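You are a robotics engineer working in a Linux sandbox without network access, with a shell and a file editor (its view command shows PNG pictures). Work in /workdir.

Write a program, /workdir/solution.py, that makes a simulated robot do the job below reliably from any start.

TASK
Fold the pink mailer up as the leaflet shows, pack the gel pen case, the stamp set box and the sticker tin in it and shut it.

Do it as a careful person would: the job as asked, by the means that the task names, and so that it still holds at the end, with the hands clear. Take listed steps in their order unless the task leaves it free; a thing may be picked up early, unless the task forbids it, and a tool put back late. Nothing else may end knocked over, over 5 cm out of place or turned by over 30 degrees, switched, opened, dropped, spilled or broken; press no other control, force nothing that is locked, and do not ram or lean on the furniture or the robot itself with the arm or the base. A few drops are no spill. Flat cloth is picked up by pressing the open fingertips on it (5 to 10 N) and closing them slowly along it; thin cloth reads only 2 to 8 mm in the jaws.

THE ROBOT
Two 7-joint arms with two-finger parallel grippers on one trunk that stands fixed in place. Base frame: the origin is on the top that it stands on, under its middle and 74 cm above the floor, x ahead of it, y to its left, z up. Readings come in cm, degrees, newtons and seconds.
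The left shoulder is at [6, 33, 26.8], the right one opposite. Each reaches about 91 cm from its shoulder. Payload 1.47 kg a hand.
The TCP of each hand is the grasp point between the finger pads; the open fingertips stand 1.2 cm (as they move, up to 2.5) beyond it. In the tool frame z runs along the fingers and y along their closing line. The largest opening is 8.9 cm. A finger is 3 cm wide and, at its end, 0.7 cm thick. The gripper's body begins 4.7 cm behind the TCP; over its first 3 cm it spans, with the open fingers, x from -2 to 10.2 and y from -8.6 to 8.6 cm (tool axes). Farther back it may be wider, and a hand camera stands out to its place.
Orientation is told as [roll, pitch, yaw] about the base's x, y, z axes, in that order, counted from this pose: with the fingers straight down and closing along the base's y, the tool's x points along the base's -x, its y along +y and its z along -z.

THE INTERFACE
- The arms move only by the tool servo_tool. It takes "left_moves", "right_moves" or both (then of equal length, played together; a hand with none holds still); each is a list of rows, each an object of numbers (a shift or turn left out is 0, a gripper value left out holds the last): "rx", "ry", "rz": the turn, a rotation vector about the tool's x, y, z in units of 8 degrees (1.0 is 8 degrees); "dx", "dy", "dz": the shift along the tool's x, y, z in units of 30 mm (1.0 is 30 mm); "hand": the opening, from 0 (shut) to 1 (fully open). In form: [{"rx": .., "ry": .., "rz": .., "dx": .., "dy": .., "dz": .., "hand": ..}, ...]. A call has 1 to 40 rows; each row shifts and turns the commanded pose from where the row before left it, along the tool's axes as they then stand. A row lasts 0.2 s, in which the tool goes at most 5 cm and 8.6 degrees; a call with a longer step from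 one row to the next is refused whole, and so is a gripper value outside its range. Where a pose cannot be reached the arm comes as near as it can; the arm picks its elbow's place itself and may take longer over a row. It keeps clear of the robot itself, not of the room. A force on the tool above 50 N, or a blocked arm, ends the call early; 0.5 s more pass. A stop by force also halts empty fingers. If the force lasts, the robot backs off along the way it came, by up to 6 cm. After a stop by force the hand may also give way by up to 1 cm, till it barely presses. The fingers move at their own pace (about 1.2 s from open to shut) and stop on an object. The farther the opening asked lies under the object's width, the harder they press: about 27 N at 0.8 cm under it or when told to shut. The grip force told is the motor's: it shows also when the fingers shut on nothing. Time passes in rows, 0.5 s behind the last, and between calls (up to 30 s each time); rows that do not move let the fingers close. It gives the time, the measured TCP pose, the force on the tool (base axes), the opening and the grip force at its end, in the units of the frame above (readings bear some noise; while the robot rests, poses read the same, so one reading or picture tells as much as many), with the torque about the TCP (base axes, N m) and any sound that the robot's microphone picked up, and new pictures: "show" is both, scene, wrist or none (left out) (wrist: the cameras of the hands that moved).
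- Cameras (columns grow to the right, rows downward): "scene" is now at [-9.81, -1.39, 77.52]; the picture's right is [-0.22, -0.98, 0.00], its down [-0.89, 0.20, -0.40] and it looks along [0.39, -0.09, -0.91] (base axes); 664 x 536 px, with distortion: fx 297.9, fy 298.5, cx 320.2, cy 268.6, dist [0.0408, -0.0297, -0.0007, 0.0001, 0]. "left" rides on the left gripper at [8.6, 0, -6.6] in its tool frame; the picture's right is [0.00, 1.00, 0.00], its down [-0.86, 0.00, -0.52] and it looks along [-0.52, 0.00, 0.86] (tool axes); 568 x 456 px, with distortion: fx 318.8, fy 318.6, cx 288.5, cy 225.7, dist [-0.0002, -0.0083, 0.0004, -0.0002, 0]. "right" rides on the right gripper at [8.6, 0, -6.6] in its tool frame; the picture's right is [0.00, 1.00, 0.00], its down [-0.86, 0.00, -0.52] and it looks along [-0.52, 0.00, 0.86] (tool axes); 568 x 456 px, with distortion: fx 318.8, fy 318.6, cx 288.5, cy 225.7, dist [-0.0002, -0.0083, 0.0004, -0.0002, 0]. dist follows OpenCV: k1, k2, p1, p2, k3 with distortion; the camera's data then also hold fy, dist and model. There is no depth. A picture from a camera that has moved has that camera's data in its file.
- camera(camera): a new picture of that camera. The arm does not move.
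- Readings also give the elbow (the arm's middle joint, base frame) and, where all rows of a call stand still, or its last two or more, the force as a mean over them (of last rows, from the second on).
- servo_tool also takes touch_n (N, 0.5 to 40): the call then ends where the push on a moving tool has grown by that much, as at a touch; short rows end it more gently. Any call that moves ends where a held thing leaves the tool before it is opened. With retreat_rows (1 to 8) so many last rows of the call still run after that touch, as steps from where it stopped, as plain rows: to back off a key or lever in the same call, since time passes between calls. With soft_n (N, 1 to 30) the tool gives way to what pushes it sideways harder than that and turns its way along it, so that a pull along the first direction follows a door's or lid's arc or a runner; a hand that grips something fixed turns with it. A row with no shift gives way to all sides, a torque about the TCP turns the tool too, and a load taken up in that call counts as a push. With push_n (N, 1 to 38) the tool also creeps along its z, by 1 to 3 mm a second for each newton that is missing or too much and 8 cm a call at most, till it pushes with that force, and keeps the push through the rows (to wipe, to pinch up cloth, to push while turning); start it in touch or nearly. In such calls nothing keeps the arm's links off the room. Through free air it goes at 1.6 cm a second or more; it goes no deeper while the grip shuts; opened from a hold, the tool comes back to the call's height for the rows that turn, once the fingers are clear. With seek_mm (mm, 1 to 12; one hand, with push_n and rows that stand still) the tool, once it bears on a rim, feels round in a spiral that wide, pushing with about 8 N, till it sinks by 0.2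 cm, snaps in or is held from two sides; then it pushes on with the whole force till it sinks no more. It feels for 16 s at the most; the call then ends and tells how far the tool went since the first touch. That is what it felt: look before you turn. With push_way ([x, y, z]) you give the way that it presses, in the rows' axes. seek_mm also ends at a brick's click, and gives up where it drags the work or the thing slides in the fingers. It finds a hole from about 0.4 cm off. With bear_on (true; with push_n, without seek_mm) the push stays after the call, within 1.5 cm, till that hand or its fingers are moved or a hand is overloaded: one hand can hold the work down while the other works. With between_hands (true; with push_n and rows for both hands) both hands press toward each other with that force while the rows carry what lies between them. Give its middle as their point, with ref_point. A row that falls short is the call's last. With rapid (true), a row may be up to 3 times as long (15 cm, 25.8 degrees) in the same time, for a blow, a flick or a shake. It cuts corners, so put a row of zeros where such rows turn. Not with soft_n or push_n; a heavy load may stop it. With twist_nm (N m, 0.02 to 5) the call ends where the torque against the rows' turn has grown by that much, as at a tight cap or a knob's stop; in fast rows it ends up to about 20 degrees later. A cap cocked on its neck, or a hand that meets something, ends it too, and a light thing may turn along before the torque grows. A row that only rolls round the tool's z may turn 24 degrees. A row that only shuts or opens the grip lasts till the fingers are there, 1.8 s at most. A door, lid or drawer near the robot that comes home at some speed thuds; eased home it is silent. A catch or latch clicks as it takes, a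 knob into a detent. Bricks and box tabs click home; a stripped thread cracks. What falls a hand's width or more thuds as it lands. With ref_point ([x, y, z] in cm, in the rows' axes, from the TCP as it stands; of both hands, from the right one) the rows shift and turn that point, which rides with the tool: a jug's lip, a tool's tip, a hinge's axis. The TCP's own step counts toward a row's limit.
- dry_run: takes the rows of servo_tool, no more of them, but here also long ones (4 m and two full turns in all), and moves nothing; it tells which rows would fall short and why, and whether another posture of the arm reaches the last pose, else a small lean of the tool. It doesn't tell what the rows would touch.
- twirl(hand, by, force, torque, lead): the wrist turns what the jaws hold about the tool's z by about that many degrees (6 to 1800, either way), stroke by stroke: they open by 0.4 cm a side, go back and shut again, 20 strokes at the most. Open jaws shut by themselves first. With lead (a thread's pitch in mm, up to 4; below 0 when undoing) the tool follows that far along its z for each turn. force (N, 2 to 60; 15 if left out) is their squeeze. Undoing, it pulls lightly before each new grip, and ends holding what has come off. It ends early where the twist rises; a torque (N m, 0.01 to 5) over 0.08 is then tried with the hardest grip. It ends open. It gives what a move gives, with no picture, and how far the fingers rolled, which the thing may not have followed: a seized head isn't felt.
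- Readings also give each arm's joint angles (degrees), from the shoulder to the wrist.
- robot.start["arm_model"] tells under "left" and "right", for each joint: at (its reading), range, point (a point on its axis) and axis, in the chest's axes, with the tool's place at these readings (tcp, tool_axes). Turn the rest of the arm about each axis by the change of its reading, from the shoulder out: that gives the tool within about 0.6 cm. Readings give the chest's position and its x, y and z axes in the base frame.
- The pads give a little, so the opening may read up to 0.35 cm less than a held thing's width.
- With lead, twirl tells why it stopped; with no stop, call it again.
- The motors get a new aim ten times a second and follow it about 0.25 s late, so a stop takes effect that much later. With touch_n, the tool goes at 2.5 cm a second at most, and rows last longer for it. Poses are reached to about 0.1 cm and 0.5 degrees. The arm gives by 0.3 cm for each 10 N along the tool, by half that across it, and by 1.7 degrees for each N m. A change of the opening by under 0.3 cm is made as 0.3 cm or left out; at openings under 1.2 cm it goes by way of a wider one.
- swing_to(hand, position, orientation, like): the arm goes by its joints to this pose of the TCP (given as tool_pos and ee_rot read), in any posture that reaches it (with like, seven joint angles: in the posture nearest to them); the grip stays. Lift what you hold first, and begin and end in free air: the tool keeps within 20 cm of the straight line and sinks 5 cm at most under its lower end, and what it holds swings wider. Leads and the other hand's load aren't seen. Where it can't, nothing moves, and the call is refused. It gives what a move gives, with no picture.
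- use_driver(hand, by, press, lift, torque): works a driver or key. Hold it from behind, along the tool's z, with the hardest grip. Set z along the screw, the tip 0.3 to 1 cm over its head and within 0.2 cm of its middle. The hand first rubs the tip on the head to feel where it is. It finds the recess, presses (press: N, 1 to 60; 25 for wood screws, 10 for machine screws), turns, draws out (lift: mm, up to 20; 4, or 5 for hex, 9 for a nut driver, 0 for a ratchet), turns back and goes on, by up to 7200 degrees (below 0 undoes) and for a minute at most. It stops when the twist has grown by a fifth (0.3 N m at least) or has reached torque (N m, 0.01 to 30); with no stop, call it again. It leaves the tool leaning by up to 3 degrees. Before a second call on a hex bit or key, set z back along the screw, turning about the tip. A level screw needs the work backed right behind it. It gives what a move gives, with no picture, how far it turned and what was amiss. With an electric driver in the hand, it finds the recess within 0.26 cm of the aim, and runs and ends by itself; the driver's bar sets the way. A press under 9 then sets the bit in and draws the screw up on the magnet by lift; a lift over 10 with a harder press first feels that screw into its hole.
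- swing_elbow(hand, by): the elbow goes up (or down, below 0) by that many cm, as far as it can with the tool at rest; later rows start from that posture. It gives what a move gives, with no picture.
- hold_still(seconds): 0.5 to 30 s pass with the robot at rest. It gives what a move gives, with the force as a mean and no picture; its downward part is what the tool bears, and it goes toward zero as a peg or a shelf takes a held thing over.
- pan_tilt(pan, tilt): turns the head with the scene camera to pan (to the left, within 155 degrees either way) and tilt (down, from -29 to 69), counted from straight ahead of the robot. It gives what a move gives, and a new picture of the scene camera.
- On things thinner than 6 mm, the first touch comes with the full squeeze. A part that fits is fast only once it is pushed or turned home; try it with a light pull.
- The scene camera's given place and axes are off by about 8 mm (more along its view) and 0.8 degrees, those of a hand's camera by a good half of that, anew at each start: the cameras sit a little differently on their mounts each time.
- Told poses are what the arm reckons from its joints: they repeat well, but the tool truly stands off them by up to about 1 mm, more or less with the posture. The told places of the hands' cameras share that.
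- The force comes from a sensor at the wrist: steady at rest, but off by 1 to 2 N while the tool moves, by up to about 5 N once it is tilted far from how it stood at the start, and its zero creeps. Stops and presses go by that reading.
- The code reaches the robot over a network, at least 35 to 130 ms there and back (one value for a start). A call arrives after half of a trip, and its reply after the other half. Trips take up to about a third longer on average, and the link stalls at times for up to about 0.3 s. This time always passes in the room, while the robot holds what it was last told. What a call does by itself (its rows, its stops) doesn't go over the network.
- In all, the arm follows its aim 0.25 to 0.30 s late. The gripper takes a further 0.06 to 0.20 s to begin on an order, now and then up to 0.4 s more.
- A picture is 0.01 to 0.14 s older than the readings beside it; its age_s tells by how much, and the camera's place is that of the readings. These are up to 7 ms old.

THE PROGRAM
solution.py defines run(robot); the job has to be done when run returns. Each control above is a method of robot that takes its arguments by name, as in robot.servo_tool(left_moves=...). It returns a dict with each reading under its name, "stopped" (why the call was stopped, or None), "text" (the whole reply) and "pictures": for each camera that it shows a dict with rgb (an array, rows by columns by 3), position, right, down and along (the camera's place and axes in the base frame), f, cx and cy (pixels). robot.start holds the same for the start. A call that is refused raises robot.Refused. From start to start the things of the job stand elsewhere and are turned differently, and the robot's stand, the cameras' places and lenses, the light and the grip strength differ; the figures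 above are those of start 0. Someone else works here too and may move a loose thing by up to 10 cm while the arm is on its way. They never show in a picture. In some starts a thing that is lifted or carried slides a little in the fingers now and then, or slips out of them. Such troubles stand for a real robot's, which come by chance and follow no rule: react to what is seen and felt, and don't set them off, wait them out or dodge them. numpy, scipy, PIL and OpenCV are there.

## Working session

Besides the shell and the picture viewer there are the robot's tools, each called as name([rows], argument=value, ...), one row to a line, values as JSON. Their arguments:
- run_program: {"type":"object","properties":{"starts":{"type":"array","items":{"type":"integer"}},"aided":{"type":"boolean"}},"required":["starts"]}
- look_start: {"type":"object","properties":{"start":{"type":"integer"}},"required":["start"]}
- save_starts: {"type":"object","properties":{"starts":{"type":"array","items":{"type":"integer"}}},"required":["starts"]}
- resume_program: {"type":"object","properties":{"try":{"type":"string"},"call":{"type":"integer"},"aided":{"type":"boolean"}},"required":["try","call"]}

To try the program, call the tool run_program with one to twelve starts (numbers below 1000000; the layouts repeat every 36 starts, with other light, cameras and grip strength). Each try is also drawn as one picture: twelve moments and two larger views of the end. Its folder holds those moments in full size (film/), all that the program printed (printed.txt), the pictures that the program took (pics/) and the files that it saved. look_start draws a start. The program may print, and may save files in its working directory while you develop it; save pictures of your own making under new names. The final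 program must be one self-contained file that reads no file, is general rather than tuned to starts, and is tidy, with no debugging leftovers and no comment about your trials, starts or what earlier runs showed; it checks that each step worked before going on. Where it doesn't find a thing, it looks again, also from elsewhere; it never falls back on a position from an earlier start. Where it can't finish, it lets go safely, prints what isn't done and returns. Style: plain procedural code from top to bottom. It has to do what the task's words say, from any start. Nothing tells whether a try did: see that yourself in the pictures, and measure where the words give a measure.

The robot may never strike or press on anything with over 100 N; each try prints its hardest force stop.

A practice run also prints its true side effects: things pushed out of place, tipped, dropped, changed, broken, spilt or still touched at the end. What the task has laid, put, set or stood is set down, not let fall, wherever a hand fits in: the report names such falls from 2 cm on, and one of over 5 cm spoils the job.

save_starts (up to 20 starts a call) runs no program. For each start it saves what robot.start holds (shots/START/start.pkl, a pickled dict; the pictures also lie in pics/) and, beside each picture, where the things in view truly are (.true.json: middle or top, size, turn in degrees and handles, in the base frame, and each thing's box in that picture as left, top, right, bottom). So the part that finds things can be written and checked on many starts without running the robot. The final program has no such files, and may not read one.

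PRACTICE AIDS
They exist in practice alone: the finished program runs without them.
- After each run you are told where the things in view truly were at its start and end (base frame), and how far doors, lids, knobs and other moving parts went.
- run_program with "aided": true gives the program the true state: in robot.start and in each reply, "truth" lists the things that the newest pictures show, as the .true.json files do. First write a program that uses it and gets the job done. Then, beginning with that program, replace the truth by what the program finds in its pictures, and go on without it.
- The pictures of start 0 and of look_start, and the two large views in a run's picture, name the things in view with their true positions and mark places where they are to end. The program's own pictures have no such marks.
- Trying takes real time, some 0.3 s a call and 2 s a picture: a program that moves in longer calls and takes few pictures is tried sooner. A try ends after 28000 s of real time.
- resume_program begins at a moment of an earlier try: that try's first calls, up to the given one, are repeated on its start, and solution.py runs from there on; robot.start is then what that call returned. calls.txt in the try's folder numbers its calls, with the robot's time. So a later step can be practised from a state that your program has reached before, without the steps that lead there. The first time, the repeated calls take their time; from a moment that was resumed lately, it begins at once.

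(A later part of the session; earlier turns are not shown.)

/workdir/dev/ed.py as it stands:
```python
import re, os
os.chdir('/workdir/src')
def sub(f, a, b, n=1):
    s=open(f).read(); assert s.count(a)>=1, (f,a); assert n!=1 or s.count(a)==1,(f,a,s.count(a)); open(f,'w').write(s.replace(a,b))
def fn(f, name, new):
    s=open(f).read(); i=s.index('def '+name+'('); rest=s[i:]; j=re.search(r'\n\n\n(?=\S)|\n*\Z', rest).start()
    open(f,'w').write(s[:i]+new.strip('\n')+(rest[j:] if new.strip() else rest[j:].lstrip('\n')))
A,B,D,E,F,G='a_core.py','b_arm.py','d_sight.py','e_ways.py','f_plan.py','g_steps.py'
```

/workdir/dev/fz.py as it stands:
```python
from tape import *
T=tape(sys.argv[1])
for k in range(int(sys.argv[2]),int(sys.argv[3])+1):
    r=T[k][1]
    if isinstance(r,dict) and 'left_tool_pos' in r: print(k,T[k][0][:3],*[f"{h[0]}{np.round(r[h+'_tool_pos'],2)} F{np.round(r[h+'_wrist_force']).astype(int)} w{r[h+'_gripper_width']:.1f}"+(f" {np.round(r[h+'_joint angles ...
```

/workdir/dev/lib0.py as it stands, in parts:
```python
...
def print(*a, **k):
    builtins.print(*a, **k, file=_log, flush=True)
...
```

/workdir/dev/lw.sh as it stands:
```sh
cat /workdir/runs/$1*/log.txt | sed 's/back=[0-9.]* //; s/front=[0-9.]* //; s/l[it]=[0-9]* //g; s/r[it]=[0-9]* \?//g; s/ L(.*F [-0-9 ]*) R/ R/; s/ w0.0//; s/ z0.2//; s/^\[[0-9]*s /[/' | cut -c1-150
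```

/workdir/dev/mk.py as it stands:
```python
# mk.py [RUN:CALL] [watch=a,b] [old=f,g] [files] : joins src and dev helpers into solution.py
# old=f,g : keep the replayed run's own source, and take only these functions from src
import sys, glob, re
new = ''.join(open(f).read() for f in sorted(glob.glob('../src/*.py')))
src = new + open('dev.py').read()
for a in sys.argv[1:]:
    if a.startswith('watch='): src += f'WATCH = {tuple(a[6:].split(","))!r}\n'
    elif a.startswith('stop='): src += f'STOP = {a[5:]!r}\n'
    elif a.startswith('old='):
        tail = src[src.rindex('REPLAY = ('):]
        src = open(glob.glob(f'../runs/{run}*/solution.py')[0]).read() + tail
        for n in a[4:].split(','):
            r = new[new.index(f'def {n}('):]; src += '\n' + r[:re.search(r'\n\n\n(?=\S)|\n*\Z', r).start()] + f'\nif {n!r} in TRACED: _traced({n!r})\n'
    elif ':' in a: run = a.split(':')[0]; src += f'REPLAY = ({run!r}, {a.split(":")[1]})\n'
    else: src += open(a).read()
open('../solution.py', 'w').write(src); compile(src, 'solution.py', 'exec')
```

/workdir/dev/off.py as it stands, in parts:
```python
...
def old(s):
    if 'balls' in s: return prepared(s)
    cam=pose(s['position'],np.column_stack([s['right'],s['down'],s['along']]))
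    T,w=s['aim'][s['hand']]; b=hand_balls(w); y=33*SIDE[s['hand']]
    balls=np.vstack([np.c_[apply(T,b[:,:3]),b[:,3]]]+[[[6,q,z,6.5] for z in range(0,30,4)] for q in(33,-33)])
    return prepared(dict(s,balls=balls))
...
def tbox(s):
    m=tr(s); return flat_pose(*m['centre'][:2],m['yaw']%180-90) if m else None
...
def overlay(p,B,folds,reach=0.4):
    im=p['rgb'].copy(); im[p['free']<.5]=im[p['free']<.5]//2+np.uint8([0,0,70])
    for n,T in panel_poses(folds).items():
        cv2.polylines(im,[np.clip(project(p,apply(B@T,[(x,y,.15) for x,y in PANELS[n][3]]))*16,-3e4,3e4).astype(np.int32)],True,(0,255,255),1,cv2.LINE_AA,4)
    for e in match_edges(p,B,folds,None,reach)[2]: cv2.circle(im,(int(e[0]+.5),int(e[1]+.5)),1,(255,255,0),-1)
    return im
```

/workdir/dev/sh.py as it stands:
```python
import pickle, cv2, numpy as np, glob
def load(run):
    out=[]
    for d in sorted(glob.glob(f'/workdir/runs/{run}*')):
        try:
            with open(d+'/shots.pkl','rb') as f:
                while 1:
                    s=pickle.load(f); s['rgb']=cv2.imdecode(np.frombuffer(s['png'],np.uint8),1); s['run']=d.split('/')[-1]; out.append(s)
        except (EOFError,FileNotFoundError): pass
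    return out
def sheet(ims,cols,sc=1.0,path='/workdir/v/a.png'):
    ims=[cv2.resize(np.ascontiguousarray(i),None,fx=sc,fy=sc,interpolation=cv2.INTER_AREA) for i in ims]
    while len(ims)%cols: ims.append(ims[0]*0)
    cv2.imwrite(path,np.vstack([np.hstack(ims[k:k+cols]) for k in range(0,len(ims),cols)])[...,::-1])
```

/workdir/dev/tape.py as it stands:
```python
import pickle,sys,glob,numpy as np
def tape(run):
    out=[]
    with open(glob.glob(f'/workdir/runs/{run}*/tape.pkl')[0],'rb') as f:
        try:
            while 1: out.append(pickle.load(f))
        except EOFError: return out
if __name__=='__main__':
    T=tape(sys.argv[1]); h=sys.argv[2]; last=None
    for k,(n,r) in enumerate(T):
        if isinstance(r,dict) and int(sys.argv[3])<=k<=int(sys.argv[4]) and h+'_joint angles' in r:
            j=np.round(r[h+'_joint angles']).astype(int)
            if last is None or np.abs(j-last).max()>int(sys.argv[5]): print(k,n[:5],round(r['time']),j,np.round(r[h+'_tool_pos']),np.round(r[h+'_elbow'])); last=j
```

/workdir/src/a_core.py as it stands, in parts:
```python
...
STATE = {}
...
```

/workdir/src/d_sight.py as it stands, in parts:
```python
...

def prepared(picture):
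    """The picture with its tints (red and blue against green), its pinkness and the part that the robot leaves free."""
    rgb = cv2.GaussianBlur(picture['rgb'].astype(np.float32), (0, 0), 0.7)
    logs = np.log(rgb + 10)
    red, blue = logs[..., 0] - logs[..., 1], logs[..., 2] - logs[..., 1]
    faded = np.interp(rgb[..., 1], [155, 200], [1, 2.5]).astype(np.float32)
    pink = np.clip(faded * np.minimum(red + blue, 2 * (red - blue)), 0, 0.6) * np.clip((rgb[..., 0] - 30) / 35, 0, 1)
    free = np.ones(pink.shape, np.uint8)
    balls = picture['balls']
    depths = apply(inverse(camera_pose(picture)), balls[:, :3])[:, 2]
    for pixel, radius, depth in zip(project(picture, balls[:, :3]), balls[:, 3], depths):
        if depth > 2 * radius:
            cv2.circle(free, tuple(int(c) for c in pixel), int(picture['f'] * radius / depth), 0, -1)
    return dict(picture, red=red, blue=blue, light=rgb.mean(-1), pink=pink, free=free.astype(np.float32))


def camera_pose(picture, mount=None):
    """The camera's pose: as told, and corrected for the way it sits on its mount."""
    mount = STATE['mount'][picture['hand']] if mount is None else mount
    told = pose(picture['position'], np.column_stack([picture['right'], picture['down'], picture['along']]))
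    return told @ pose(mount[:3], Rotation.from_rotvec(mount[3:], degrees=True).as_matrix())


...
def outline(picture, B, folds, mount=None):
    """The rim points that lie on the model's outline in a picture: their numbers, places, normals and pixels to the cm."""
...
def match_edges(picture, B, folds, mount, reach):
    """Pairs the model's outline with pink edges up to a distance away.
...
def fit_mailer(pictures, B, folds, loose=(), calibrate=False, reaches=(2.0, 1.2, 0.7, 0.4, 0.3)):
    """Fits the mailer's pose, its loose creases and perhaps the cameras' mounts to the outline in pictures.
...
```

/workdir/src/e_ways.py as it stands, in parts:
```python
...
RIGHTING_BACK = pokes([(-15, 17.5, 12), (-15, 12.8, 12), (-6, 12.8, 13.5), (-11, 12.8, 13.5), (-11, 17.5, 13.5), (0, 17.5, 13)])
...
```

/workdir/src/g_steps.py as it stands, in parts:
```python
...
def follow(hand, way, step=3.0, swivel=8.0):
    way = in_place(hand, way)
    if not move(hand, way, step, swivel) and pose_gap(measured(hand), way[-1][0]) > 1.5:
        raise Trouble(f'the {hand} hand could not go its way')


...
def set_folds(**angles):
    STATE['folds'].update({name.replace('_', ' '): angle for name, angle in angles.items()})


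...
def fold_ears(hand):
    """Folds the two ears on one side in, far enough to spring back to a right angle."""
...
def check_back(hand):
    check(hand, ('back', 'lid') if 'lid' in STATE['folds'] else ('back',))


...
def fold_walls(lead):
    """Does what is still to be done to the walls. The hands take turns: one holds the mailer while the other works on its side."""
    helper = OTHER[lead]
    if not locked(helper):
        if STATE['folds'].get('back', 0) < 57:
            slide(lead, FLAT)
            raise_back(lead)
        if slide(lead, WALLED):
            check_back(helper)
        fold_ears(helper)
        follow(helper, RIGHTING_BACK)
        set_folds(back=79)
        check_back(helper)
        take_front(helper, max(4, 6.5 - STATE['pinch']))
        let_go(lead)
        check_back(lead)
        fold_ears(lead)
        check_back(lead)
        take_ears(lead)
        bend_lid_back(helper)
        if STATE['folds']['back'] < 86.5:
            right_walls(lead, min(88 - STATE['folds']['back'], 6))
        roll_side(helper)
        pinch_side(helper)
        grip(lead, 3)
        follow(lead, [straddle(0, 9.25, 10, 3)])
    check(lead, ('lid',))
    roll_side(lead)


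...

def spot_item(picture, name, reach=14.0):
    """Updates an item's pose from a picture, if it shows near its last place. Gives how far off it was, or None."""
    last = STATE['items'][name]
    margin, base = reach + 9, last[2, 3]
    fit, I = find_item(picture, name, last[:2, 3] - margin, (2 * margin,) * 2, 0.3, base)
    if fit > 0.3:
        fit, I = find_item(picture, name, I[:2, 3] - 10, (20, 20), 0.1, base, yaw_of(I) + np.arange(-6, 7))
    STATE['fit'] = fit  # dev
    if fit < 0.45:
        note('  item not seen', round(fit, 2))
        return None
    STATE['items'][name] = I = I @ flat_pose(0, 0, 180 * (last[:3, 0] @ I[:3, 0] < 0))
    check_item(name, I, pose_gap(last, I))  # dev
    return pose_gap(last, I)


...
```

```bash
cd /workdir/runs; for s in 396 438 444; do echo "## $s"; sed -n '/== fold_ears/,/TROUBLE/p' 106_start$s/log.txt | sed '/TROUBLE/q' | cut -c1-130; done; cd ../dev; python3 fz.py 106_start439 83 112 | cut -c1-150
```

```text
## 396
[147s c78] == fold_ears left
[171s c86] look l ok 0.84 moved(-0.0 0.1 -0) back=79 | true (-0.1 -0.1 z0.2 y-0 t0) back=78
[171s c86] == take_front left
[186s c96] look r ok 0.88 moved(-0.0 -0.1 0) back=78 | true (0.0 0.0 z0.2 y-1 t0) back=77
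[186s c96] == fold_ears right
[205s c103] look r ok 0.81 moved(0.0 -0.1 -0) back=71 | true (-0.0 -0.1 z0.4 y-0 t2) back=70
[205s c103] == take_ears right
[222s c119]   pressed 12 9 0.05 0.49
[223s c120] == bend_lid_back left
[226s c122] look l ok 0.82 moved(0.1 0.4 -0) | true (-0.1 -0.2 z0.2 y-0 t0) back=80
[237s c127] look l ok 0.95 moved(-0.1 -0.1 1) lid=-17 back=81 | true (-0.1 -0.2 z0.2 y-1 t0) back=79 lid=-15
[246s c138]   pressed 6 26 0.42 0.44
[247s c139] == roll_side left
[255s c145]   side share 0.51
[255s c145]   sticks out 23668 0
[255s c145]   sticks out 3678 0
[264s c148] side left width 0.92 clicks 0
[270s c152] stopped: stopped in row 1 (left hand): the held thing left the tool; the commanded pose is now the measured one
[278s c161]   clicks 0
[289s c164] stopped: stopped in row 40 (left hand): the held thing left the tool; the commanded pose is now the measured one
[297s c166] side left width 5.35 clicks 0
[305s c169] stopped: stopped in row 3 (left hand): the held thing left the tool; the commanded pose is now the measured one
[314s c171] stopped: stopped in row 39 (left hand): the force on the tool passed its limit at 51 N (the readings are from after th
[314s c171] TROUBLE anew the left hand could not go its way
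## 438
[169s c81] == fold_ears right
[195s c89] look r ok 0.91 moved(-0.1 -0.2 -0) back=79 | true (-0.3 0.1 z0.3 y1 t1) back=78
[195s c89] == take_front right
[212s c99] look l ok 0.92 moved(0.1 0.4 -0) back=77 | true (-0.2 -0.1 z0.3 y0 t1) back=77
[212s c99] == fold_ears left
[231s c106] look l ok 0.90 moved(0.0 -0.0 0) back=69 | true (-0.2 -0.1 z0.3 y0 t2) back=70
[231s c106] == take_ears left
[247s c118]   pressed 12 6 0.03 0.87
[248s c119] == bend_lid_back right
[252s c121] look r ok 0.77 moved(0.1 -0.3 -0) | true (-0.2 0.1 z0.2 y0 t0) back=80
[263s c126] look r ok 0.93 moved(-0.1 -0.0 -1) lid=-15 back=77 | true (-0.3 0.1 z0.2 y1 t0) back=78 lid=-14
[278s c143]   pressed 6 28 0.48 0.41
[280s c144] == roll_side right
[288s c150]   side share 0.59
[288s c150]   sticks out 24945 0
[288s c150]   sticks out 5621 0
[297s c153] side right width 0.97 clicks 0
[310s c164]   clicks 0
[321s c166] stopped: stopped in row 40 (right hand): the held thing left the tool; the commanded pose is now the measured one
[323s c167] stopped: stopped in row 5 (right hand): the held thing left the tool; the commanded pose is now the measured one
[330s c169] side right width 5.34 clicks 0
[339s c172] stopped: stopped in row 3 (right hand): the held thing left the tool; the commanded pose is now the measured one
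[351s c175] stopped: stopped in row 4 (right hand): the held thing left the tool; the commanded pose is now the measured one
[354s c177] side right width 0.97 clicks 0
[363s c184] stopped: stopped in row 1 (right hand): the held thing left the tool; the commanded pose is now the measured one
[369s c190]   clicks 0
[370s c191] TROUBLE anew the tabs of the right side have not clicked home
## 444
[220s c116] == fold_ears left
[245s c124] look l ok 0.72 moved(-0.0 -0.1 -0) back=79 | true (-0.2 -0.1 z0.2 y-0 t0) back=79
[245s c124] == take_front left
[262s c134] look r ok 0.87 moved(0.3 -0.2 -0) back=77 | true (-0.3 0.0 z0.2 y0 t0) back=78
[262s c134] == fold_ears right
[282s c141] look r ok 0.74 moved(-0.3 -0.3 -1) back=77 | true (-0.0 -0.0 z0.9 y2 t4) lo=4 back=74
[282s c141] == take_ears right
[312s c167]   pressed 12 29 0.43 0.41
[314s c168] == bend_lid_back left
[318s c170] look l BAD 0.45 moved(0.0 0.0 0) | true (0.3 0.2 z0.2 y1 t0) back=80 front=82
[319s c172] look l BAD 0.37 moved(0.0 0.0 0) | true (0.2 0.3 z0.2 y1 t0) back=80 front=82
[322s c174] look l ok 0.60 moved(-0.1 0.0 -1) | true (0.3 0.3 z0.2 y1 t0) back=80 front=82
[334s c179] look l BAD 0.49 moved(0.0 0.0 -0) lid=-21 back=85 | true (0.3 0.2 z0.2 y1 t0) front=82 back=79 lid=-17
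[337s c181] look l ok 0.98 moved(0.6 0.4 2) lid=-18 back=80 | true (-0.3 -0.2 z0.2 y-0 t0) front=82 back=79 lid=-17
[350s c195]   pressed 6 29 0.43 0.41
[351s c196] == roll_side left
[360s c202]   side share 0.52
[360s c202]   sticks out 27389 0
[360s c202]   sticks out 5082 0
[370s c205] side left width 0.91 clicks 0
[382s c216]   clicks 0
[393s c219] stopped: stopped in row 38 (left hand): the force on the tool passed its limit at 56 N (the readings are from after th
[393s c219] TROUBLE anew the left hand could not go its way
84 ser l[ 49.66 -23.65  12.77] F[0 0 0] w2.4 r[ 48.9  -31.24   5.41] F[0 1 1] w0.3
85 ser l[ 49.65 -23.65  12.82] F[0 0 0] w2.4 r[ 48.9  -31.24   5.41] F[0 1 1] w0.3
86 ser l[ 49.67 -23.63   5.39] F[-1  0  0] w2.4 r[ 48.9  -31.24   5.41] F[0 1 1] w0.3
87 ser l[ 49.5  -23.71   5.44] F[-3  0  0] w0.3 r[ 49.   -31.28   5.45] F[2 0 0] w0.3
88 ser l[ 49.5  -23.71   5.44] F[-3  0  0] w0.3 r[ 49.   -31.28   5.45] F[2 0 0] w0.3
89 ser l[ 49.51 -23.71   5.44] F[-3  0  0] w0.3 r[ 49.   -31.28   5.45] F[2 0 0] w0.3
90 ser l[ 49.65 -23.69   5.43] F[0 0 0] w0.3 r[ 48.93 -31.24   5.35] F[0 0 0] w2.4
91 ser l[ 49.66 -23.69   5.43] F[0 0 1] w0.3 r[ 48.91 -31.2   13.34] F[0 0 0] w2.4
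92 ser l[ 49.66 -23.69   5.43] F[0 1 1] w0.3 r[ 48.39 -48.21  24.22] F[0 1 0] w0.0
93 ser l[ 49.66 -23.69   5.43] F[0 0 0] w0.3 r[ 48.41 -48.22  39.97] F[ 0  1 -1] w0.0
94 swi l[ 49.66 -23.7    5.43] F[0 0 1] w0.3 r[ 48.33 -48.3   39.97] F[0 1 0] w0.0
95 ser l[ 49.66 -23.68   5.44] F[0 0 0] w0.3 r[ 48.34 -48.24  24.19] F[0 1 0] w0.0
97 ser l[ 49.69 -23.69   5.47] F[0 1 1] w0.3 r[ 45.9  -37.12   4.62] F[-1  1 -1] w0.0
98 hol l[ 49.69 -23.68   5.43] F[0 0 1] w0.3 r[ 45.89 -37.18   4.62] F[-1  1 -1] w0.0
99 ser l[ 49.61 -23.63   5.36] F[-1  2  0] w0.3 r[ 39.95 -36.85   3.52] F[ 0 -1 -2] w0.0
100 hol l[ 49.61 -23.64   5.36] F[-1  2  0] w0.3 r[ 39.93 -36.83   3.52] F[ 0 -1 -2] w0.0
101 ser l[ 49.65 -23.68   5.44] F[0 0 2] w0.3 r[ 42.21 -49.2   12.49] F[ 0  2 -1] w0.0
102 ser l[ 49.65 -23.68   5.44] F[0 0 1] w0.3 r[ 48.3 -48.2  24.2] F[0 1 0] w0.0
104 ser l[ 50.74 -23.75   5.37] F[ 0 -1  1] w0.3 r[ 48.3  -48.2   24.25] F[0 1 0] w0.0
105 ser l[ 50.74 -23.73   5.35] F[0 0 0] w0.3 r[ 43.04 -39.04   4.4 ] F[0 0 0] w4.0
106 ser l[ 50.74 -23.73   5.35] F[0 0 0] w0.3 r[ 43.1  -39.16   4.44] F[0 0 0] w1.0
107 ser l[ 50.74 -23.63   5.37] F[1 2 1] w0.3 r[ 43.04 -39.2    4.39] F[-1 -2  0] w0.3
108 ser l[ 50.79 -23.76   5.26] F[0 0 0] w3.0 r[ 43.08 -39.16   4.43] F[0 0 0] w0.3
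109 ser l[ 50.76 -23.8   13.15] F[0 0 0] w3.0 r[ 43.08 -39.16   4.43] F[0 0 0] w0.3
110 ser l[ 50.76 -23.8   13.16] F[0 0 0] w3.0 r[ 43.08 -39.16   4.43] F[0 0 0] w0.3
111 ser l[ 50.77 -23.8   13.16] F[0 0 0] w3.0 r[ 43.09 -39.17   4.21] F[0 0 0] w0.3
112 ser l[ 50.77 -23.8   13.16] F[0 0 0] w3.0 r[ 43.05 -39.18   3.97] F[0 0 0] w0.3
```

```bash
cd /workdir/dev; cat > /tmp/e.py <<'E'
exec(open('/workdir/dev/ed.py').read())
sub(G,'''        follow(helper, RIGHTING_BACK)
        set_folds(back=79)
        check_back(helper)
        take_front''','''        check_back(helper)
        take_front''')
sub(G,'''        fold_ears(lead)
        check_back(lead)''','''        fold_ears(lead)
        follow(lead, RIGHTING_BACK)
        set_folds(back=79)
        check_back(lead)''')
E
python3 /tmp/e.py; grep -c refused ../runs/106_start444/log.txt; sed -n 114,124p ../runs/106_start444/calls.txt; sed -n 1,40p ../runs/106_start444/log.txt | cut -c1-150; python3 mk.py 106_start444:121 watch=fold_ears stop=roll_side
```

```text
0
114 218.8 s servo_tool
115 219.9 s servo_tool
116 220.1 s camera
117 224.4 s servo_tool
118 228.1 s hold_still
119 232.6 s servo_tool
120 236.2 s hold_still
121 238.7 s servo_tool
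122 243.6 s servo_tool
123 245.3 s servo_tool
124 245.4 s camera
[12s c5] survey [0.63, 0.44, 0.55]
[19s c9] survey [0.63, 0.44, 0.55]
[19s c9] == drag
[19s c9] lead right 0 [array([ 26., -24., -34.])] None
[32s c12] untwist right [ 15. -48. -34. 153. -12.  64. -62.] [-20. -38.  -4. 123.  12.  91. -79.]
[36s c16] look r ok 0.96 moved(0.1 0.0 0) | true (-0.2 0.1 z0.2 y-1 t0)
[40s c17] untwist right [-53. -61.  -7. 160.  17.  91. -24.] [-58. -52.  -4. 130.  21. 112. -21.]
[44s c21] look r ok 0.95 moved(-0.3 -0.1 -0) | true (0.1 0.2 z0.2 y-1 t0)
[48s c23] look l ok 0.93 moved(0.0 0.4 0) | true (0.1 -0.1 z0.2 y-1 t0)
[51s c25] look l ok 0.96 moved(0.3 -0.2 0) | true (-0.2 0.1 z0.2 y-1 t0)
[51s c25] calibrated 4 0.95 {'left': array([-0.3, -0.1,  0.7,  0. ,  0. ,  0.6]), 'right': array([-0.1, -0.1, -0.4,  0.1,  0.1,  0.1])}
[51s c25] == raise_front right
[51s c25]   pin 0 18 0.0 -1.0
[59s c28] look r ok 0.89 moved(-0.2 -0.4 -0) | true (0.1 0.3 z0.2 y-0 t0)
[67s c35] look r ok 0.86 moved(0.1 -0.0 -0) | true (-0.0 0.3 z0.2 y-0 t0)
[76s c42] stopped: stopped in row 3 (left hand): the force on the tool passed its limit at 50 N (the readings are from after the stop); the commanded 
[88s c47] untwist right [-33. -66. -22. 160.   5.  87.  -9.] [-59. -52.  -4. 130.  21. 112. -21.]
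[92s c51] look r ok 0.94 moved(-0.0 0.3 -1) front=1 | true (-0.2 -0.1 z0.2 y0 t0) front=1
[92s c51] == drag
[92s c51] lead right 0 [array([ 26., -23., -34.])] None
[98s c55] look r ok 0.95 moved(-0.0 0.0 -0) front=1 | true (-0.1 -0.1 z0.2 y0 t0) front=1
[102s c56] untwist right [-61. -61.  -2. 160.  20.  93. -28.] [-59. -52.  -4. 130.  21. 112. -20.]
[106s c60] look r ok 0.95 moved(-0.0 -0.1 0) front=1 | true (-0.1 -0.1 z0.2 y0 t0) front=1
[109s c62] look l ok 0.91 moved(0.0 0.0 -0) front=0 | true (-0.1 -0.1 z0.2 y0 t0)
[113s c64] look l ok 0.97 moved(0.0 0.0 0) front=-0 | true (-0.2 -0.1 z0.2 y0 t0) front=1
[113s c64] calibrated 4 0.94 {'left': array([-0.3, -0.2,  0.7, -0.1,  0.1,  0.6]), 'right': array([-0.2, -0.2, -0.4,  0.1,  0.2,  0.2])}
[113s c64] == raise_front right
[113s c64]   pin 0 18 0.0 -1.0
[121s c67] look r ok 0.90 moved(-0.2 -0.4 -0) front=0 | true (0.1 0.3 z0.2 y0 t0) front=1
[128s c74] look r ok 0.90 moved(0.2 -0.1 -0) front=-0 | true (0.0 0.3 z0.2 y0 t0) front=1
[149s c86] plan tuck 10 [array([ 40., -18.,  -4.])] (np.float64(1.3), np.float64(0.1))
[157s c87]   tilt 0.0
[160s c88] == raise_back right
[163s c91] look l ok 0.83 moved(0.6 0.5 1) | true (-0.5 -0.3 z0.2 y-0 t0)
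[163s c91]   pin back 0
[182s c101]   tip 110 0.48 [-1. -2. 19.]
[183s c102]   tip 120 0.48 [-5.  2. 21.]
[184s c103]   tip 130 0.48 [-3.  0.  9.]
[202s c108] untwist left [  56.   43.  -55.   75. -120.  -80.  175.] [28.  2.  0. 92. 23. 76. 21.]
[204s c109] short: left 11.1 [  60.5   50.7  -74.2   67.6 -106.8  -94.8  175.8] ['left hand out of reach, approached as far as the arm can: row 2 (row
```

resume_program(try="106_start444", call=121, aided=true)

```text
start 444: the program ran to its end; ended at 355 s after 89 calls; force stops 1, the hardest at 50 N; side effects: order box left front ear is still touched; order box left back ear is still touched; picture: runs/107_start444/film.png
truly, at the start (base frame, cm): pink mailer middle [25.8, -23.4, 0.2], turned 56.0 degrees; gel pen case middle [28.9, 13.4, 1.4], turned -175.0 degrees; pink mailer inside top [25.4, -23.2, 0.3], turned 56.0 degrees; stamp set box middle [28.1, 21.8, 1.5], turned -175.0 degrees; sticker tin middle [27.3, 30.3, 1.4], turned -175.0 degrees; order board middle [28.1, 21.8, 0.3], turned -175.0 degrees; pink mailer right front ear middle [39.8, -18.5, 0.2], turned to -0.0 degrees (shut 90.0, open 0.0); pink mailer front wall middle [33.3, -28.4, 0.2], turned to 0.0 degrees (shut 90.0, open 0.0); pink mailer right outer wall middle [32.9, -12.6, 0.2], turned to -0.0 degrees (shut 90.0, open 0.0); pink mailer right wall top middle [35.0, -9.5, 0.2], turned to 0.0 degrees (shut 90.0, open 0.0); pink mailer right inner wall middle [37.0, -6.5, 0.2], turned to 0.0 degrees (shut 90.0, open 0.0); pink mailer left front ear middle [26.7, -38.2, 0.2], turned to -0.0 degrees (shut 90.0, open 0.0); pink mailer right back ear middle [24.8, -8.6, 0.2], turned to 0.0 degrees (shut 90.0,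 open 0.0); pink mailer back wall middle [18.2, -18.3, 0.2], turned to -0.0 degrees (shut 90.0, open 0.0); pink mailer left outer wall middle [18.6, -34.2, 0.2], turned to -0.0 degrees (shut 90.0, open 0.0); pink mailer left wall top middle [16.6, -37.2, 0.2], turned to 0.0 degrees (shut 90.0, open 0.0)
truly, at the end (base frame, cm): pink mailer middle [37.4, -23.7, 0.2], turned 87.0 degrees; gel pen case middle [28.9, 13.4, 1.4], turned -175.0 degrees; pink mailer inside top [37.0, -23.7, 0.3], turned 87.0 degrees; stamp set box middle [28.1, 21.8, 1.5], turned -175.0 degrees; sticker tin middle [27.3, 30.3, 1.4], turned -175.0 degrees; pink mailer left front ear middle [40.3, -33.1, 3.5], turned to 90.8 degrees (shut 90.0, open 0.0); pink mailer left back ear middle [33.5, -32.7, 3.6], turned to 91.1 degrees (shut 90.0, open 0.0); pink mailer left outer wall middle [36.8, -36.7, 0.2], turned to 0.2 degrees (shut 90.0, open 0.0); pink mailer left wall top middle [36.6, -40.3, 0.2], turned to -0.0 degrees (shut 90.0, open 0.0); pink mailer front wall middle [43.3, -24.0, 3.5], turned to 86.8 degrees (shut 90.0, open 0.0); pink mailer back wall middle [31.4, -23.4, 3.5], turned to 85.2 degrees (shut 90.0, open 0.0); pink mailer left inner wall middle [36.4, -44.0, 0.2], turned to -0.0 degrees (shut 90.0, open 0.0); pink mailer left lid wing middle [28.2, -34.2, 11.9], turned to 1.4 degrees (shut 90.0, open 0.0); pink mailer lid middle [28.7, -23.3, 11.9], turned to -20.8 degrees (shut 90.0, open 0.0); pink mailer right front ear middle [41.2, -14.9, 3.5], turned to 94.4 degrees (shut 90.0, open 0.0); pink mailer right back ear middle [34.4, -14.4, 3.6], turned to 90.8 degrees (shut 90.0, open 0.0)
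truly, parts that move: pink mailer right front ear turns from 90 (shut) to 0 (open) degrees: -0 at the start, -0 to 164.8 on the way, 94.4 at the end; pink mailer front wall turns from 90 (shut) to 0 (open) degrees: 0 at the start, -43.3 to 89.9 on the way, 86.8 at the end; pink mailer right outer wall turns from 90 (shut) to 0 (open) degrees: -0 at the start, -1 to 0.3 on the way, 0.1 at the end; pink mailer right wall top turns from 90 (shut) to 0 (open) degrees: 0 at the start, 0 to 0 on the way, -0 at the end; pink mailer right inner wall turns from 90 (shut) to 0 (open) degrees: 0 at the start, 0 to 0 on the way, -0 at the end; pink mailer left front ear turns from 90 (shut) to 0 (open) degrees: -0 at the start, -0 to 167.5 on the way, 90.8 at the end; pink mailer right back ear turns from 90 (shut) to 0 (open) degrees: 0 at the start, 0 to 158.9 on the way, 90.8 at the end; pink mailer back wall turns from 90 (shut) to 0 (open) degrees: -0 at the start, -0 to 137.2 on the way, 85.2 at the end
dev stop
```

```bash
cd /workdir; cat runs/107_start444/log.txt | cut -c1-220
```

```text
--- live 121 236.2 238.7
[257s c123] look l ok 0.52 moved(-0.0 -0.0 0) back=71 | true (-0.3 -0.1 z0.2 y-0 t0) back=72
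[257s c123] == take_front left
[274s c133] look r ok 0.88 moved(0.3 -0.3 -0) back=70 | true (-0.4 -0.0 z0.2 y-0 t0) back=72
[274s c133] == fold_ears right
[276s c135]   L(5.4 4.3 3.04 w0.3 F 0 0 1) R(8.5 -16.0 10.94 w0.0 F 1 -0 1) (-0.4 -0.0 z0.2 y-0 t0) back=71.8 front=89.3
[277s c137]   L(5.4 4.3 3.04 w0.3 F 0 -0 1) R(8.4 -13.3 3.13 w0.0 F 1 -1 1) (-0.4 -0.0 z0.2 y-0 t0) back=71.8 front=89.3
[279s c139]   L(5.3 4.2 3.00 w0.3 F -2 -0 1) R(4.9 -13.1 3.15 w0.0 F 3 -1 1) (-0.6 0.1 z0.2 y-0 t0) back=72.0 front=89.3 rfe=29
[280s c141]   L(5.5 4.3 3.05 w0.3 F -1 1 2) R(2.3 -11.6 3.10 w0.0 F 2 -1 1) (-0.4 0.1 z0.2 y-0 t0) back=72.1 front=89.2 rfe=67
[281s c143]   L(5.5 4.3 3.05 w0.3 F 0 1 1) R(0.6 -9.6 3.12 w0.0 F 1 -2 1) (-0.4 0.1 z0.2 y-0 t0) back=72.1 front=89.2 rfe=90
[282s c145]   L(5.5 4.3 3.05 w0.3 F 1 1 1) R(0.8 -7.5 3.13 w0.0 F 1 -2 1) (-0.4 0.1 z0.2 y-0 t0) back=72.1 front=89.3 rfe=124
[283s c147]   L(5.5 4.3 3.07 w0.3 F 1 1 1) R(1.7 -5.9 3.08 w0.0 F -0 -1 1) (-0.4 -0.0 z0.2 y-0 t0) back=72.2 front=89.2 rfe=150
[284s c149]   L(5.5 4.3 3.05 w0.3 F 1 1 1) R(2.9 -5.2 3.11 w0.0 F 0 -1 1) (-0.4 -0.0 z0.2 y1 t0) back=72.2 front=89.3 rfe=167
[288s c152]   L(5.4 4.3 3.04 w0.3 F 1 0 1) R(1.0 -5.9 2.99 w0.0 F 0 -1 1) (-0.4 -0.0 z0.2 y1 t0) back=72.2 front=89.3 rfe=142
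[290s c154]   L(5.4 4.3 3.05 w0.3 F 0 0 1) R(0.0 -9.0 3.46 w0.0 F 1 -1 1) (-0.4 -0.0 z0.2 y-0 t0) back=72.2 front=89.3 rfe=99
[291s c156]   L(5.4 4.3 3.04 w0.3 F 0 0 1) R(0.0 -12.0 4.98 w0.0 F 1 -1 1) (-0.4 -0.0 z0.2 y-0 t0) back=72.2 front=89.3 rfe=96
[292s c158]   L(5.4 4.3 3.05 w0.3 F 0 0 1) R(-1.0 -17.5 3.92 w0.0 F 1 -0 1) (-0.4 -0.0 z0.2 y-0 t0) back=72.2 front=89.3 rfe=96
[294s c160]   L(5.4 4.3 3.04 w0.3 F 0 0 1) R(-9.4 -17.4 2.97 w0.0 F 1 -1 2) (-0.4 -0.0 z0.2 y-0 t0) back=72.2 front=89.3 rfe=96
[295s c162]   L(5.4 4.3 3.04 w0.3 F 0 -0 1) R(-9.3 -13.2 1.58 w0.0 F 1 -1 1) (-0.4 -0.0 z0.2 y-0 t0) back=72.2 front=89.3 rfe=96
[296s c164]   L(5.5 4.3 3.05 w0.3 F 2 0 1) R(-5.1 -13.0 1.55 w0.0 F -1 -1 1) (-0.3 -0.0 z0.2 y1 t0) back=82.6 front=89.5 rbe=36 rfe=96
[297s c166]   L(5.4 4.2 3.02 w0.3 F 1 0 1) R(-2.7 -11.6 2.18 w0.0 F 0 -1 1) (-0.5 -0.0 z0.2 y-0 t0) back=82.1 front=89.4 rbe=70 rfe=96
[298s c168]   L(5.5 4.3 3.05 w0.3 F 1 1 1) R(-1.2 -9.6 2.61 w0.0 F 0 -2 1) (-0.4 -0.0 z0.2 y-0 t0) back=81.7 front=89.4 rbe=92 rfe=96
[299s c170]   L(5.5 4.3 3.06 w0.3 F 1 0 1) R(-1.3 -7.5 2.62 w0.0 F 1 -2 1) (-0.4 0.1 z0.2 y-0 t0) back=80.9 front=89.3 rbe=121 rfe=101
[300s c172]   L(5.4 4.2 3.03 w0.3 F 0 -0 1) R(-2.3 -5.9 2.30 w0.0 F 1 -1 2) (-0.5 0.1 z0.2 y-0 t0) back=77.1 front=89.2 rbe=143 rfe=96
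[301s c174]   L(5.4 4.3 3.03 w0.3 F -1 0 2) R(-3.3 -5.2 2.01 w0.0 F 1 -1 2) (-0.4 0.1 z0.2 y-0 t0) back=72.9 front=89.2 rbe=158 rfe=96
[306s c177]   L(5.4 4.3 3.04 w0.3 F 0 0 2) R(-2.0 -5.3 2.93 w0.0 F 1 -1 1) (-0.4 0.1 z0.2 y-0 t0) back=70.0 front=89.2 rbe=140 rfe=96
[308s c179]   L(5.5 4.3 3.05 w0.3 F 0 0 2) R(-1.2 -5.3 9.00 w0.0 F 1 -1 1) (-0.4 0.1 z0.2 y-0 t0) back=69.0 front=89.3 rbe=90 rfe=96
[309s c181]   L(5.4 4.3 3.06 w0.3 F 1 -0 1) R(0.1 -17.5 10.93 w0.0 F 1 -1 1) (-0.4 -0.0 z0.2 y-0 t0) back=69.0 front=89.3 rbe=90 rfe=96
[316s c184] look r ok 0.86 moved(-0.1 -0.1 0) back=79 | true (-0.3 0.1 z0.2 y1 t0) back=79 rfe=96
[316s c184] == take_ears right
[332s c197]   pressed 10 9 0.09 1.27
[334s c198] == bend_lid_back left
[338s c200] look l ok 0.83 moved(-0.2 0.4 1) | true (-0.3 -0.3 z0.2 y-0 t0) back=84
[349s c205] look l ok 0.65 moved(-0.2 0.0 0) lid=-24 back=86 | true (-0.2 -0.2 z0.2 y-0 t0) back=84 lid=-21
[354s c209]   pressed 2 8 0.04 1.12
```

```bash
cd /workdir/dev; cat > g5.py <<'E'
from off import *
ims=[]
for a in sys.argv[1:]:
    run,c=a.split(':')
    s=next(s for s in load(run) if s['call']==int(c))
    STATE['mount']=s['mount']; p=old(s); B,F=s['box'],s['guess']
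    loose=tuple(k for k in ('back','lid') if k in F)
    r=fit_mailer([p],B,F,loose); print(a,round(r[3],2),{k:round(r[1][k]) for k in loose},{k:round(v) for k,v in s['folds'].items() if abs(v)>1})
    ims.append(overlay(p,r[0],r[1]))
sheet(ims,2)
E
python3 g5.py 107_start444:123 107_start444:205 106_start444:170 106_start439:198
```

```text
107_start444:123 0.52 {'back': 71} {'front': 90, 'back': 72, 'left front ear': 94, 'left back ear': 91}
107_start444:205 0.65 {'back': 86, 'lid': -24} {'right front ear': 91, 'right back ear': 91, 'front': 85, 'back': 84, 'right wing': 1, 'lid': -21, 'left front ear': 94, 'left back ear': 91}
106_start444:170 0.49 {'back': 90} {'right back ear': 89, 'right front ear': 89, 'back': 80, 'front': 82, 'right wing': 1, 'left front ear': 94, 'left back ear': 91}
106_start439:198 0.56 {'back': 80, 'lid': -17} {'front': 90, 'right front ear': 90, 'right back ear': 89, 'back': 76, 'left front ear': 96, 'left inner': 66, 'left back ear': 91, 'lid': -12}
```

View /workdir/v/a.png

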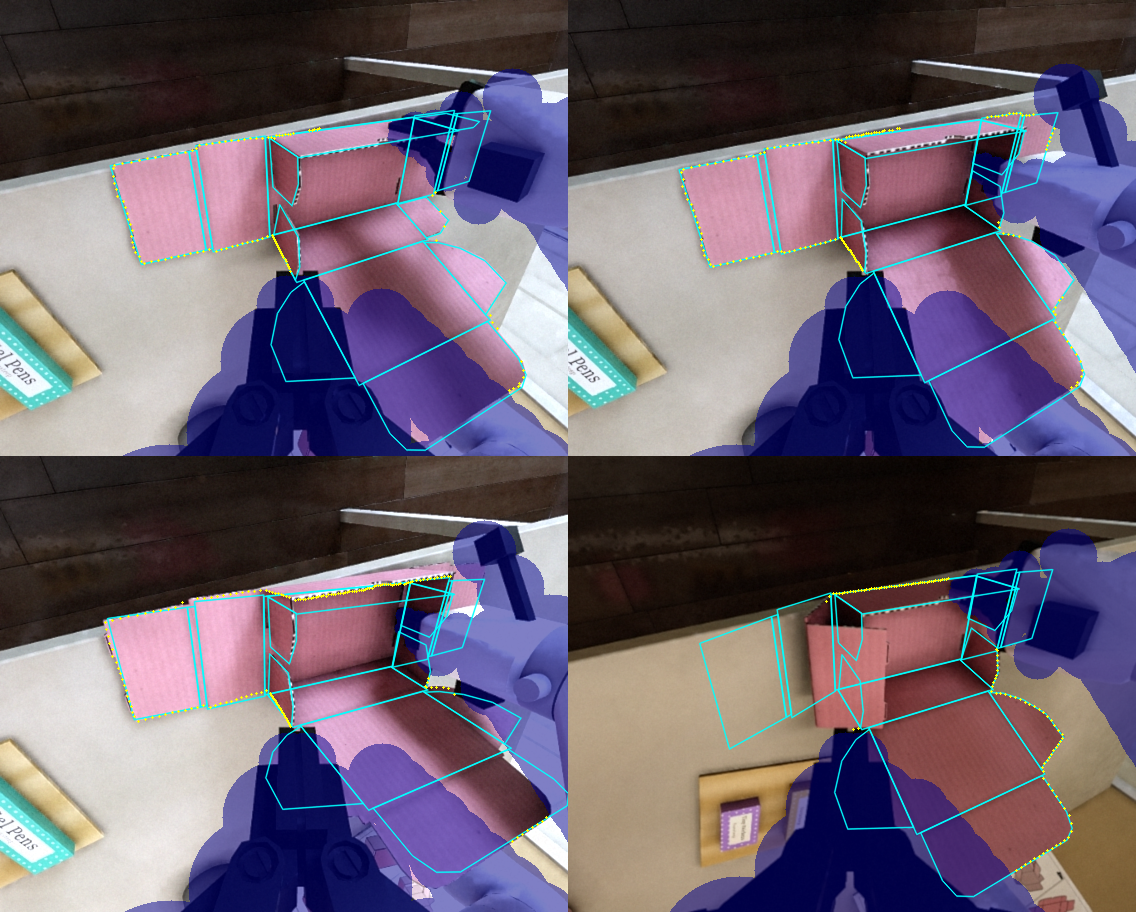

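```bash
cd /workdir/dev; cat > g6.py <<'E'
from off import *
run,c=sys.argv[1].split(':')
s=next(s for s in load(run) if s['call']==int(c))
STATE['mount']=s['mount']; p=old(s); B,F=s['box'],s['guess']
r=fit_mailer([p],B,F,('back',))
g=np.repeat((p['pink']/0.6*255).astype(np.uint8)[...,None],3,2)
for q in outline(p,r[0],r[1])[1]: cv2.circle(g,(int(q[0]+.5),int(q[1]+.5)),1,(255,0,0),-1)
for e in match_edges(p,r[0],r[1],None,0.3)[2]: cv2.circle(g,(int(e[0]+.5),int(e[1]+.5)),1,(0,255,0),-1)
sheet([p['rgb'],g],2)
for x,y in ((480,275),(430,215),(150,200),(470,200),(400,270),(330,145)): print((x,y),p['rgb'][y,x],p['pink'][y,x].round(2),p['red'][y,x].round(2),p['blue'][y,x].round(2))
E
python3 g6.py 107_start444:123
```

```text
(480, 275) [237 189 229] 0.13 0.21 0.18
(430, 215) [214 164 199] 0.18 0.26 0.19
(150, 200) [224 162 188] 0.42 0.31 0.14
(470, 200) [192 182 198] 0.0 0.05 0.08
(400, 270) [122  73  84] 0.58 0.46 0.12
(330, 145) [193 142 175] 0.19 0.29 0.19
```

View /workdir/v/a.png

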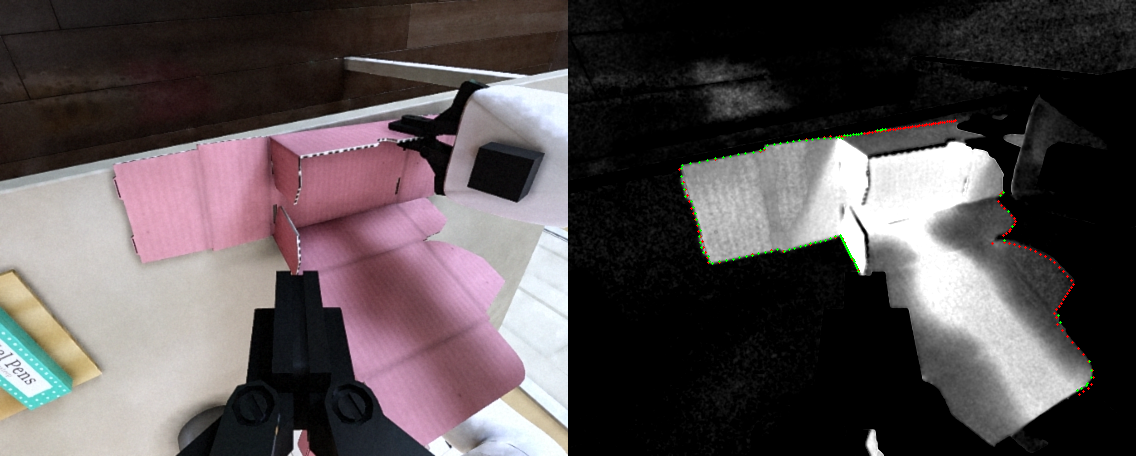

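```bash
cd /workdir/dev; cat > g7.py <<'E'
from off import *
import inspect
src=open('/workdir/src/d_sight.py').read(); src=src[src.index('def prepared'):src.index('def camera_pose')]
fs={}
for k in (1,0.7,0.55):
    g=dict(globals()); exec(src.replace('2 * (red - blue)',f'2 * (red - {k} * blue)'),g); fs[k]=g['prepared']
t0=time.time()
for run in sys.argv[1:]:
  S=[s for s in load(run) if s['box'] is not None and not any(w in s['tag'] for w in('spot_item','survey','seek','roll_side','fold_wing<')) and tbox(s) is not None]
  S=S[::max(1,len(S)//9)][:10]; R={k:[] for k in fs}
  for s in S:
    STATE['mount']=s['mount']; F=dict(s['guess'],**{k:v for k,v in s['folds'].items() if k in('back','lid')})
    for k in fs:
        r=fit_mailer([fs[k](s)],s['box'],F,(),reaches=(1.5,0.7,0.3)); R[k].append((r[3],np.linalg.norm((r[0]-tbox(s))[:2,3])))
  print(run,*[f"| {k}: mean {np.mean(np.array(R[k])[:,0]):.2f} min {np.min(np.array(R[k])[:,0]):.2f} err {np.median(np.array(R[k])[:,1]):.2f}" for k in fs],round(time.time()-t0))
E
python3 g7.py 103_start444 107_start444 103_start440 103_start441 103_start442 103_start445 103_start446 100_start415 100_start419 100_start426 100_start433 100_start434 100_start437
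```

```text
103_start444 | 1: mean 0.75 min 0.43 err 0.33 | 0.7: mean 0.81 min 0.47 err 0.33 | 0.55: mean 0.81 min 0.46 err 0.34 1
107_start444 | 1: mean 0.79 min 0.49 err 0.31 | 0.7: mean 0.84 min 0.48 err 0.30 | 0.55: mean 0.84 min 0.46 err 0.30 2
103_start440 | 1: mean 0.90 min 0.76 err 0.15 | 0.7: mean 0.90 min 0.76 err 0.15 | 0.55: mean 0.90 min 0.76 err 0.15 4
103_start441 | 1: mean 0.81 min 0.56 err 0.20 | 0.7: mean 0.81 min 0.56 err 0.20 | 0.55: mean 0.81 min 0.56 err 0.20 5
103_start442 | 1: mean 0.87 min 0.73 err 0.15 | 0.7: mean 0.87 min 0.73 err 0.15 | 0.55: mean 0.87 min 0.73 err 0.15 6
103_start445 | 1: mean 0.84 min 0.64 err 0.26 | 0.7: mean 0.84 min 0.64 err 0.26 | 0.55: mean 0.84 min 0.64 err 0.26 8
103_start446 | 1: mean 0.74 min 0.33 err 0.24 | 0.7: mean 0.74 min 0.33 err 0.24 | 0.55: mean 0.74 min 0.33 err 0.24 9
100_start415 | 1: mean 0.85 min 0.65 err 0.27 | 0.7: mean 0.85 min 0.65 err 0.27 | 0.55: mean 0.85 min 0.65 err 0.27 10
100_start419 | 1: mean 0.91 min 0.85 err 0.22 | 0.7: mean 0.91 min 0.85 err 0.22 | 0.55: mean 0.91 min 0.84 err 0.22 12
100_start426 | 1: mean 0.80 min 0.57 err 0.19 | 0.7: mean 0.80 min 0.57 err 0.19 | 0.55: mean 0.80 min 0.57 err 0.19 13
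100_start433 | 1: mean 0.87 min 0.65 err 0.16 | 0.7: mean 0.87 min 0.65 err 0.16 | 0.55: mean 0.87 min 0.65 err 0.16 14
100_start434 | 1: mean 0.85 min 0.63 err 0.15 | 0.7: mean 0.85 min 0.63 err 0.15 | 0.55: mean 0.85 min 0.63 err 0.15 16
100_start437 | 1: mean 0.84 min 0.64 err 0.17 | 0.7: mean 0.84 min 0.64 err 0.17 | 0.55: mean 0.84 min 0.64 err 0.17 17
```

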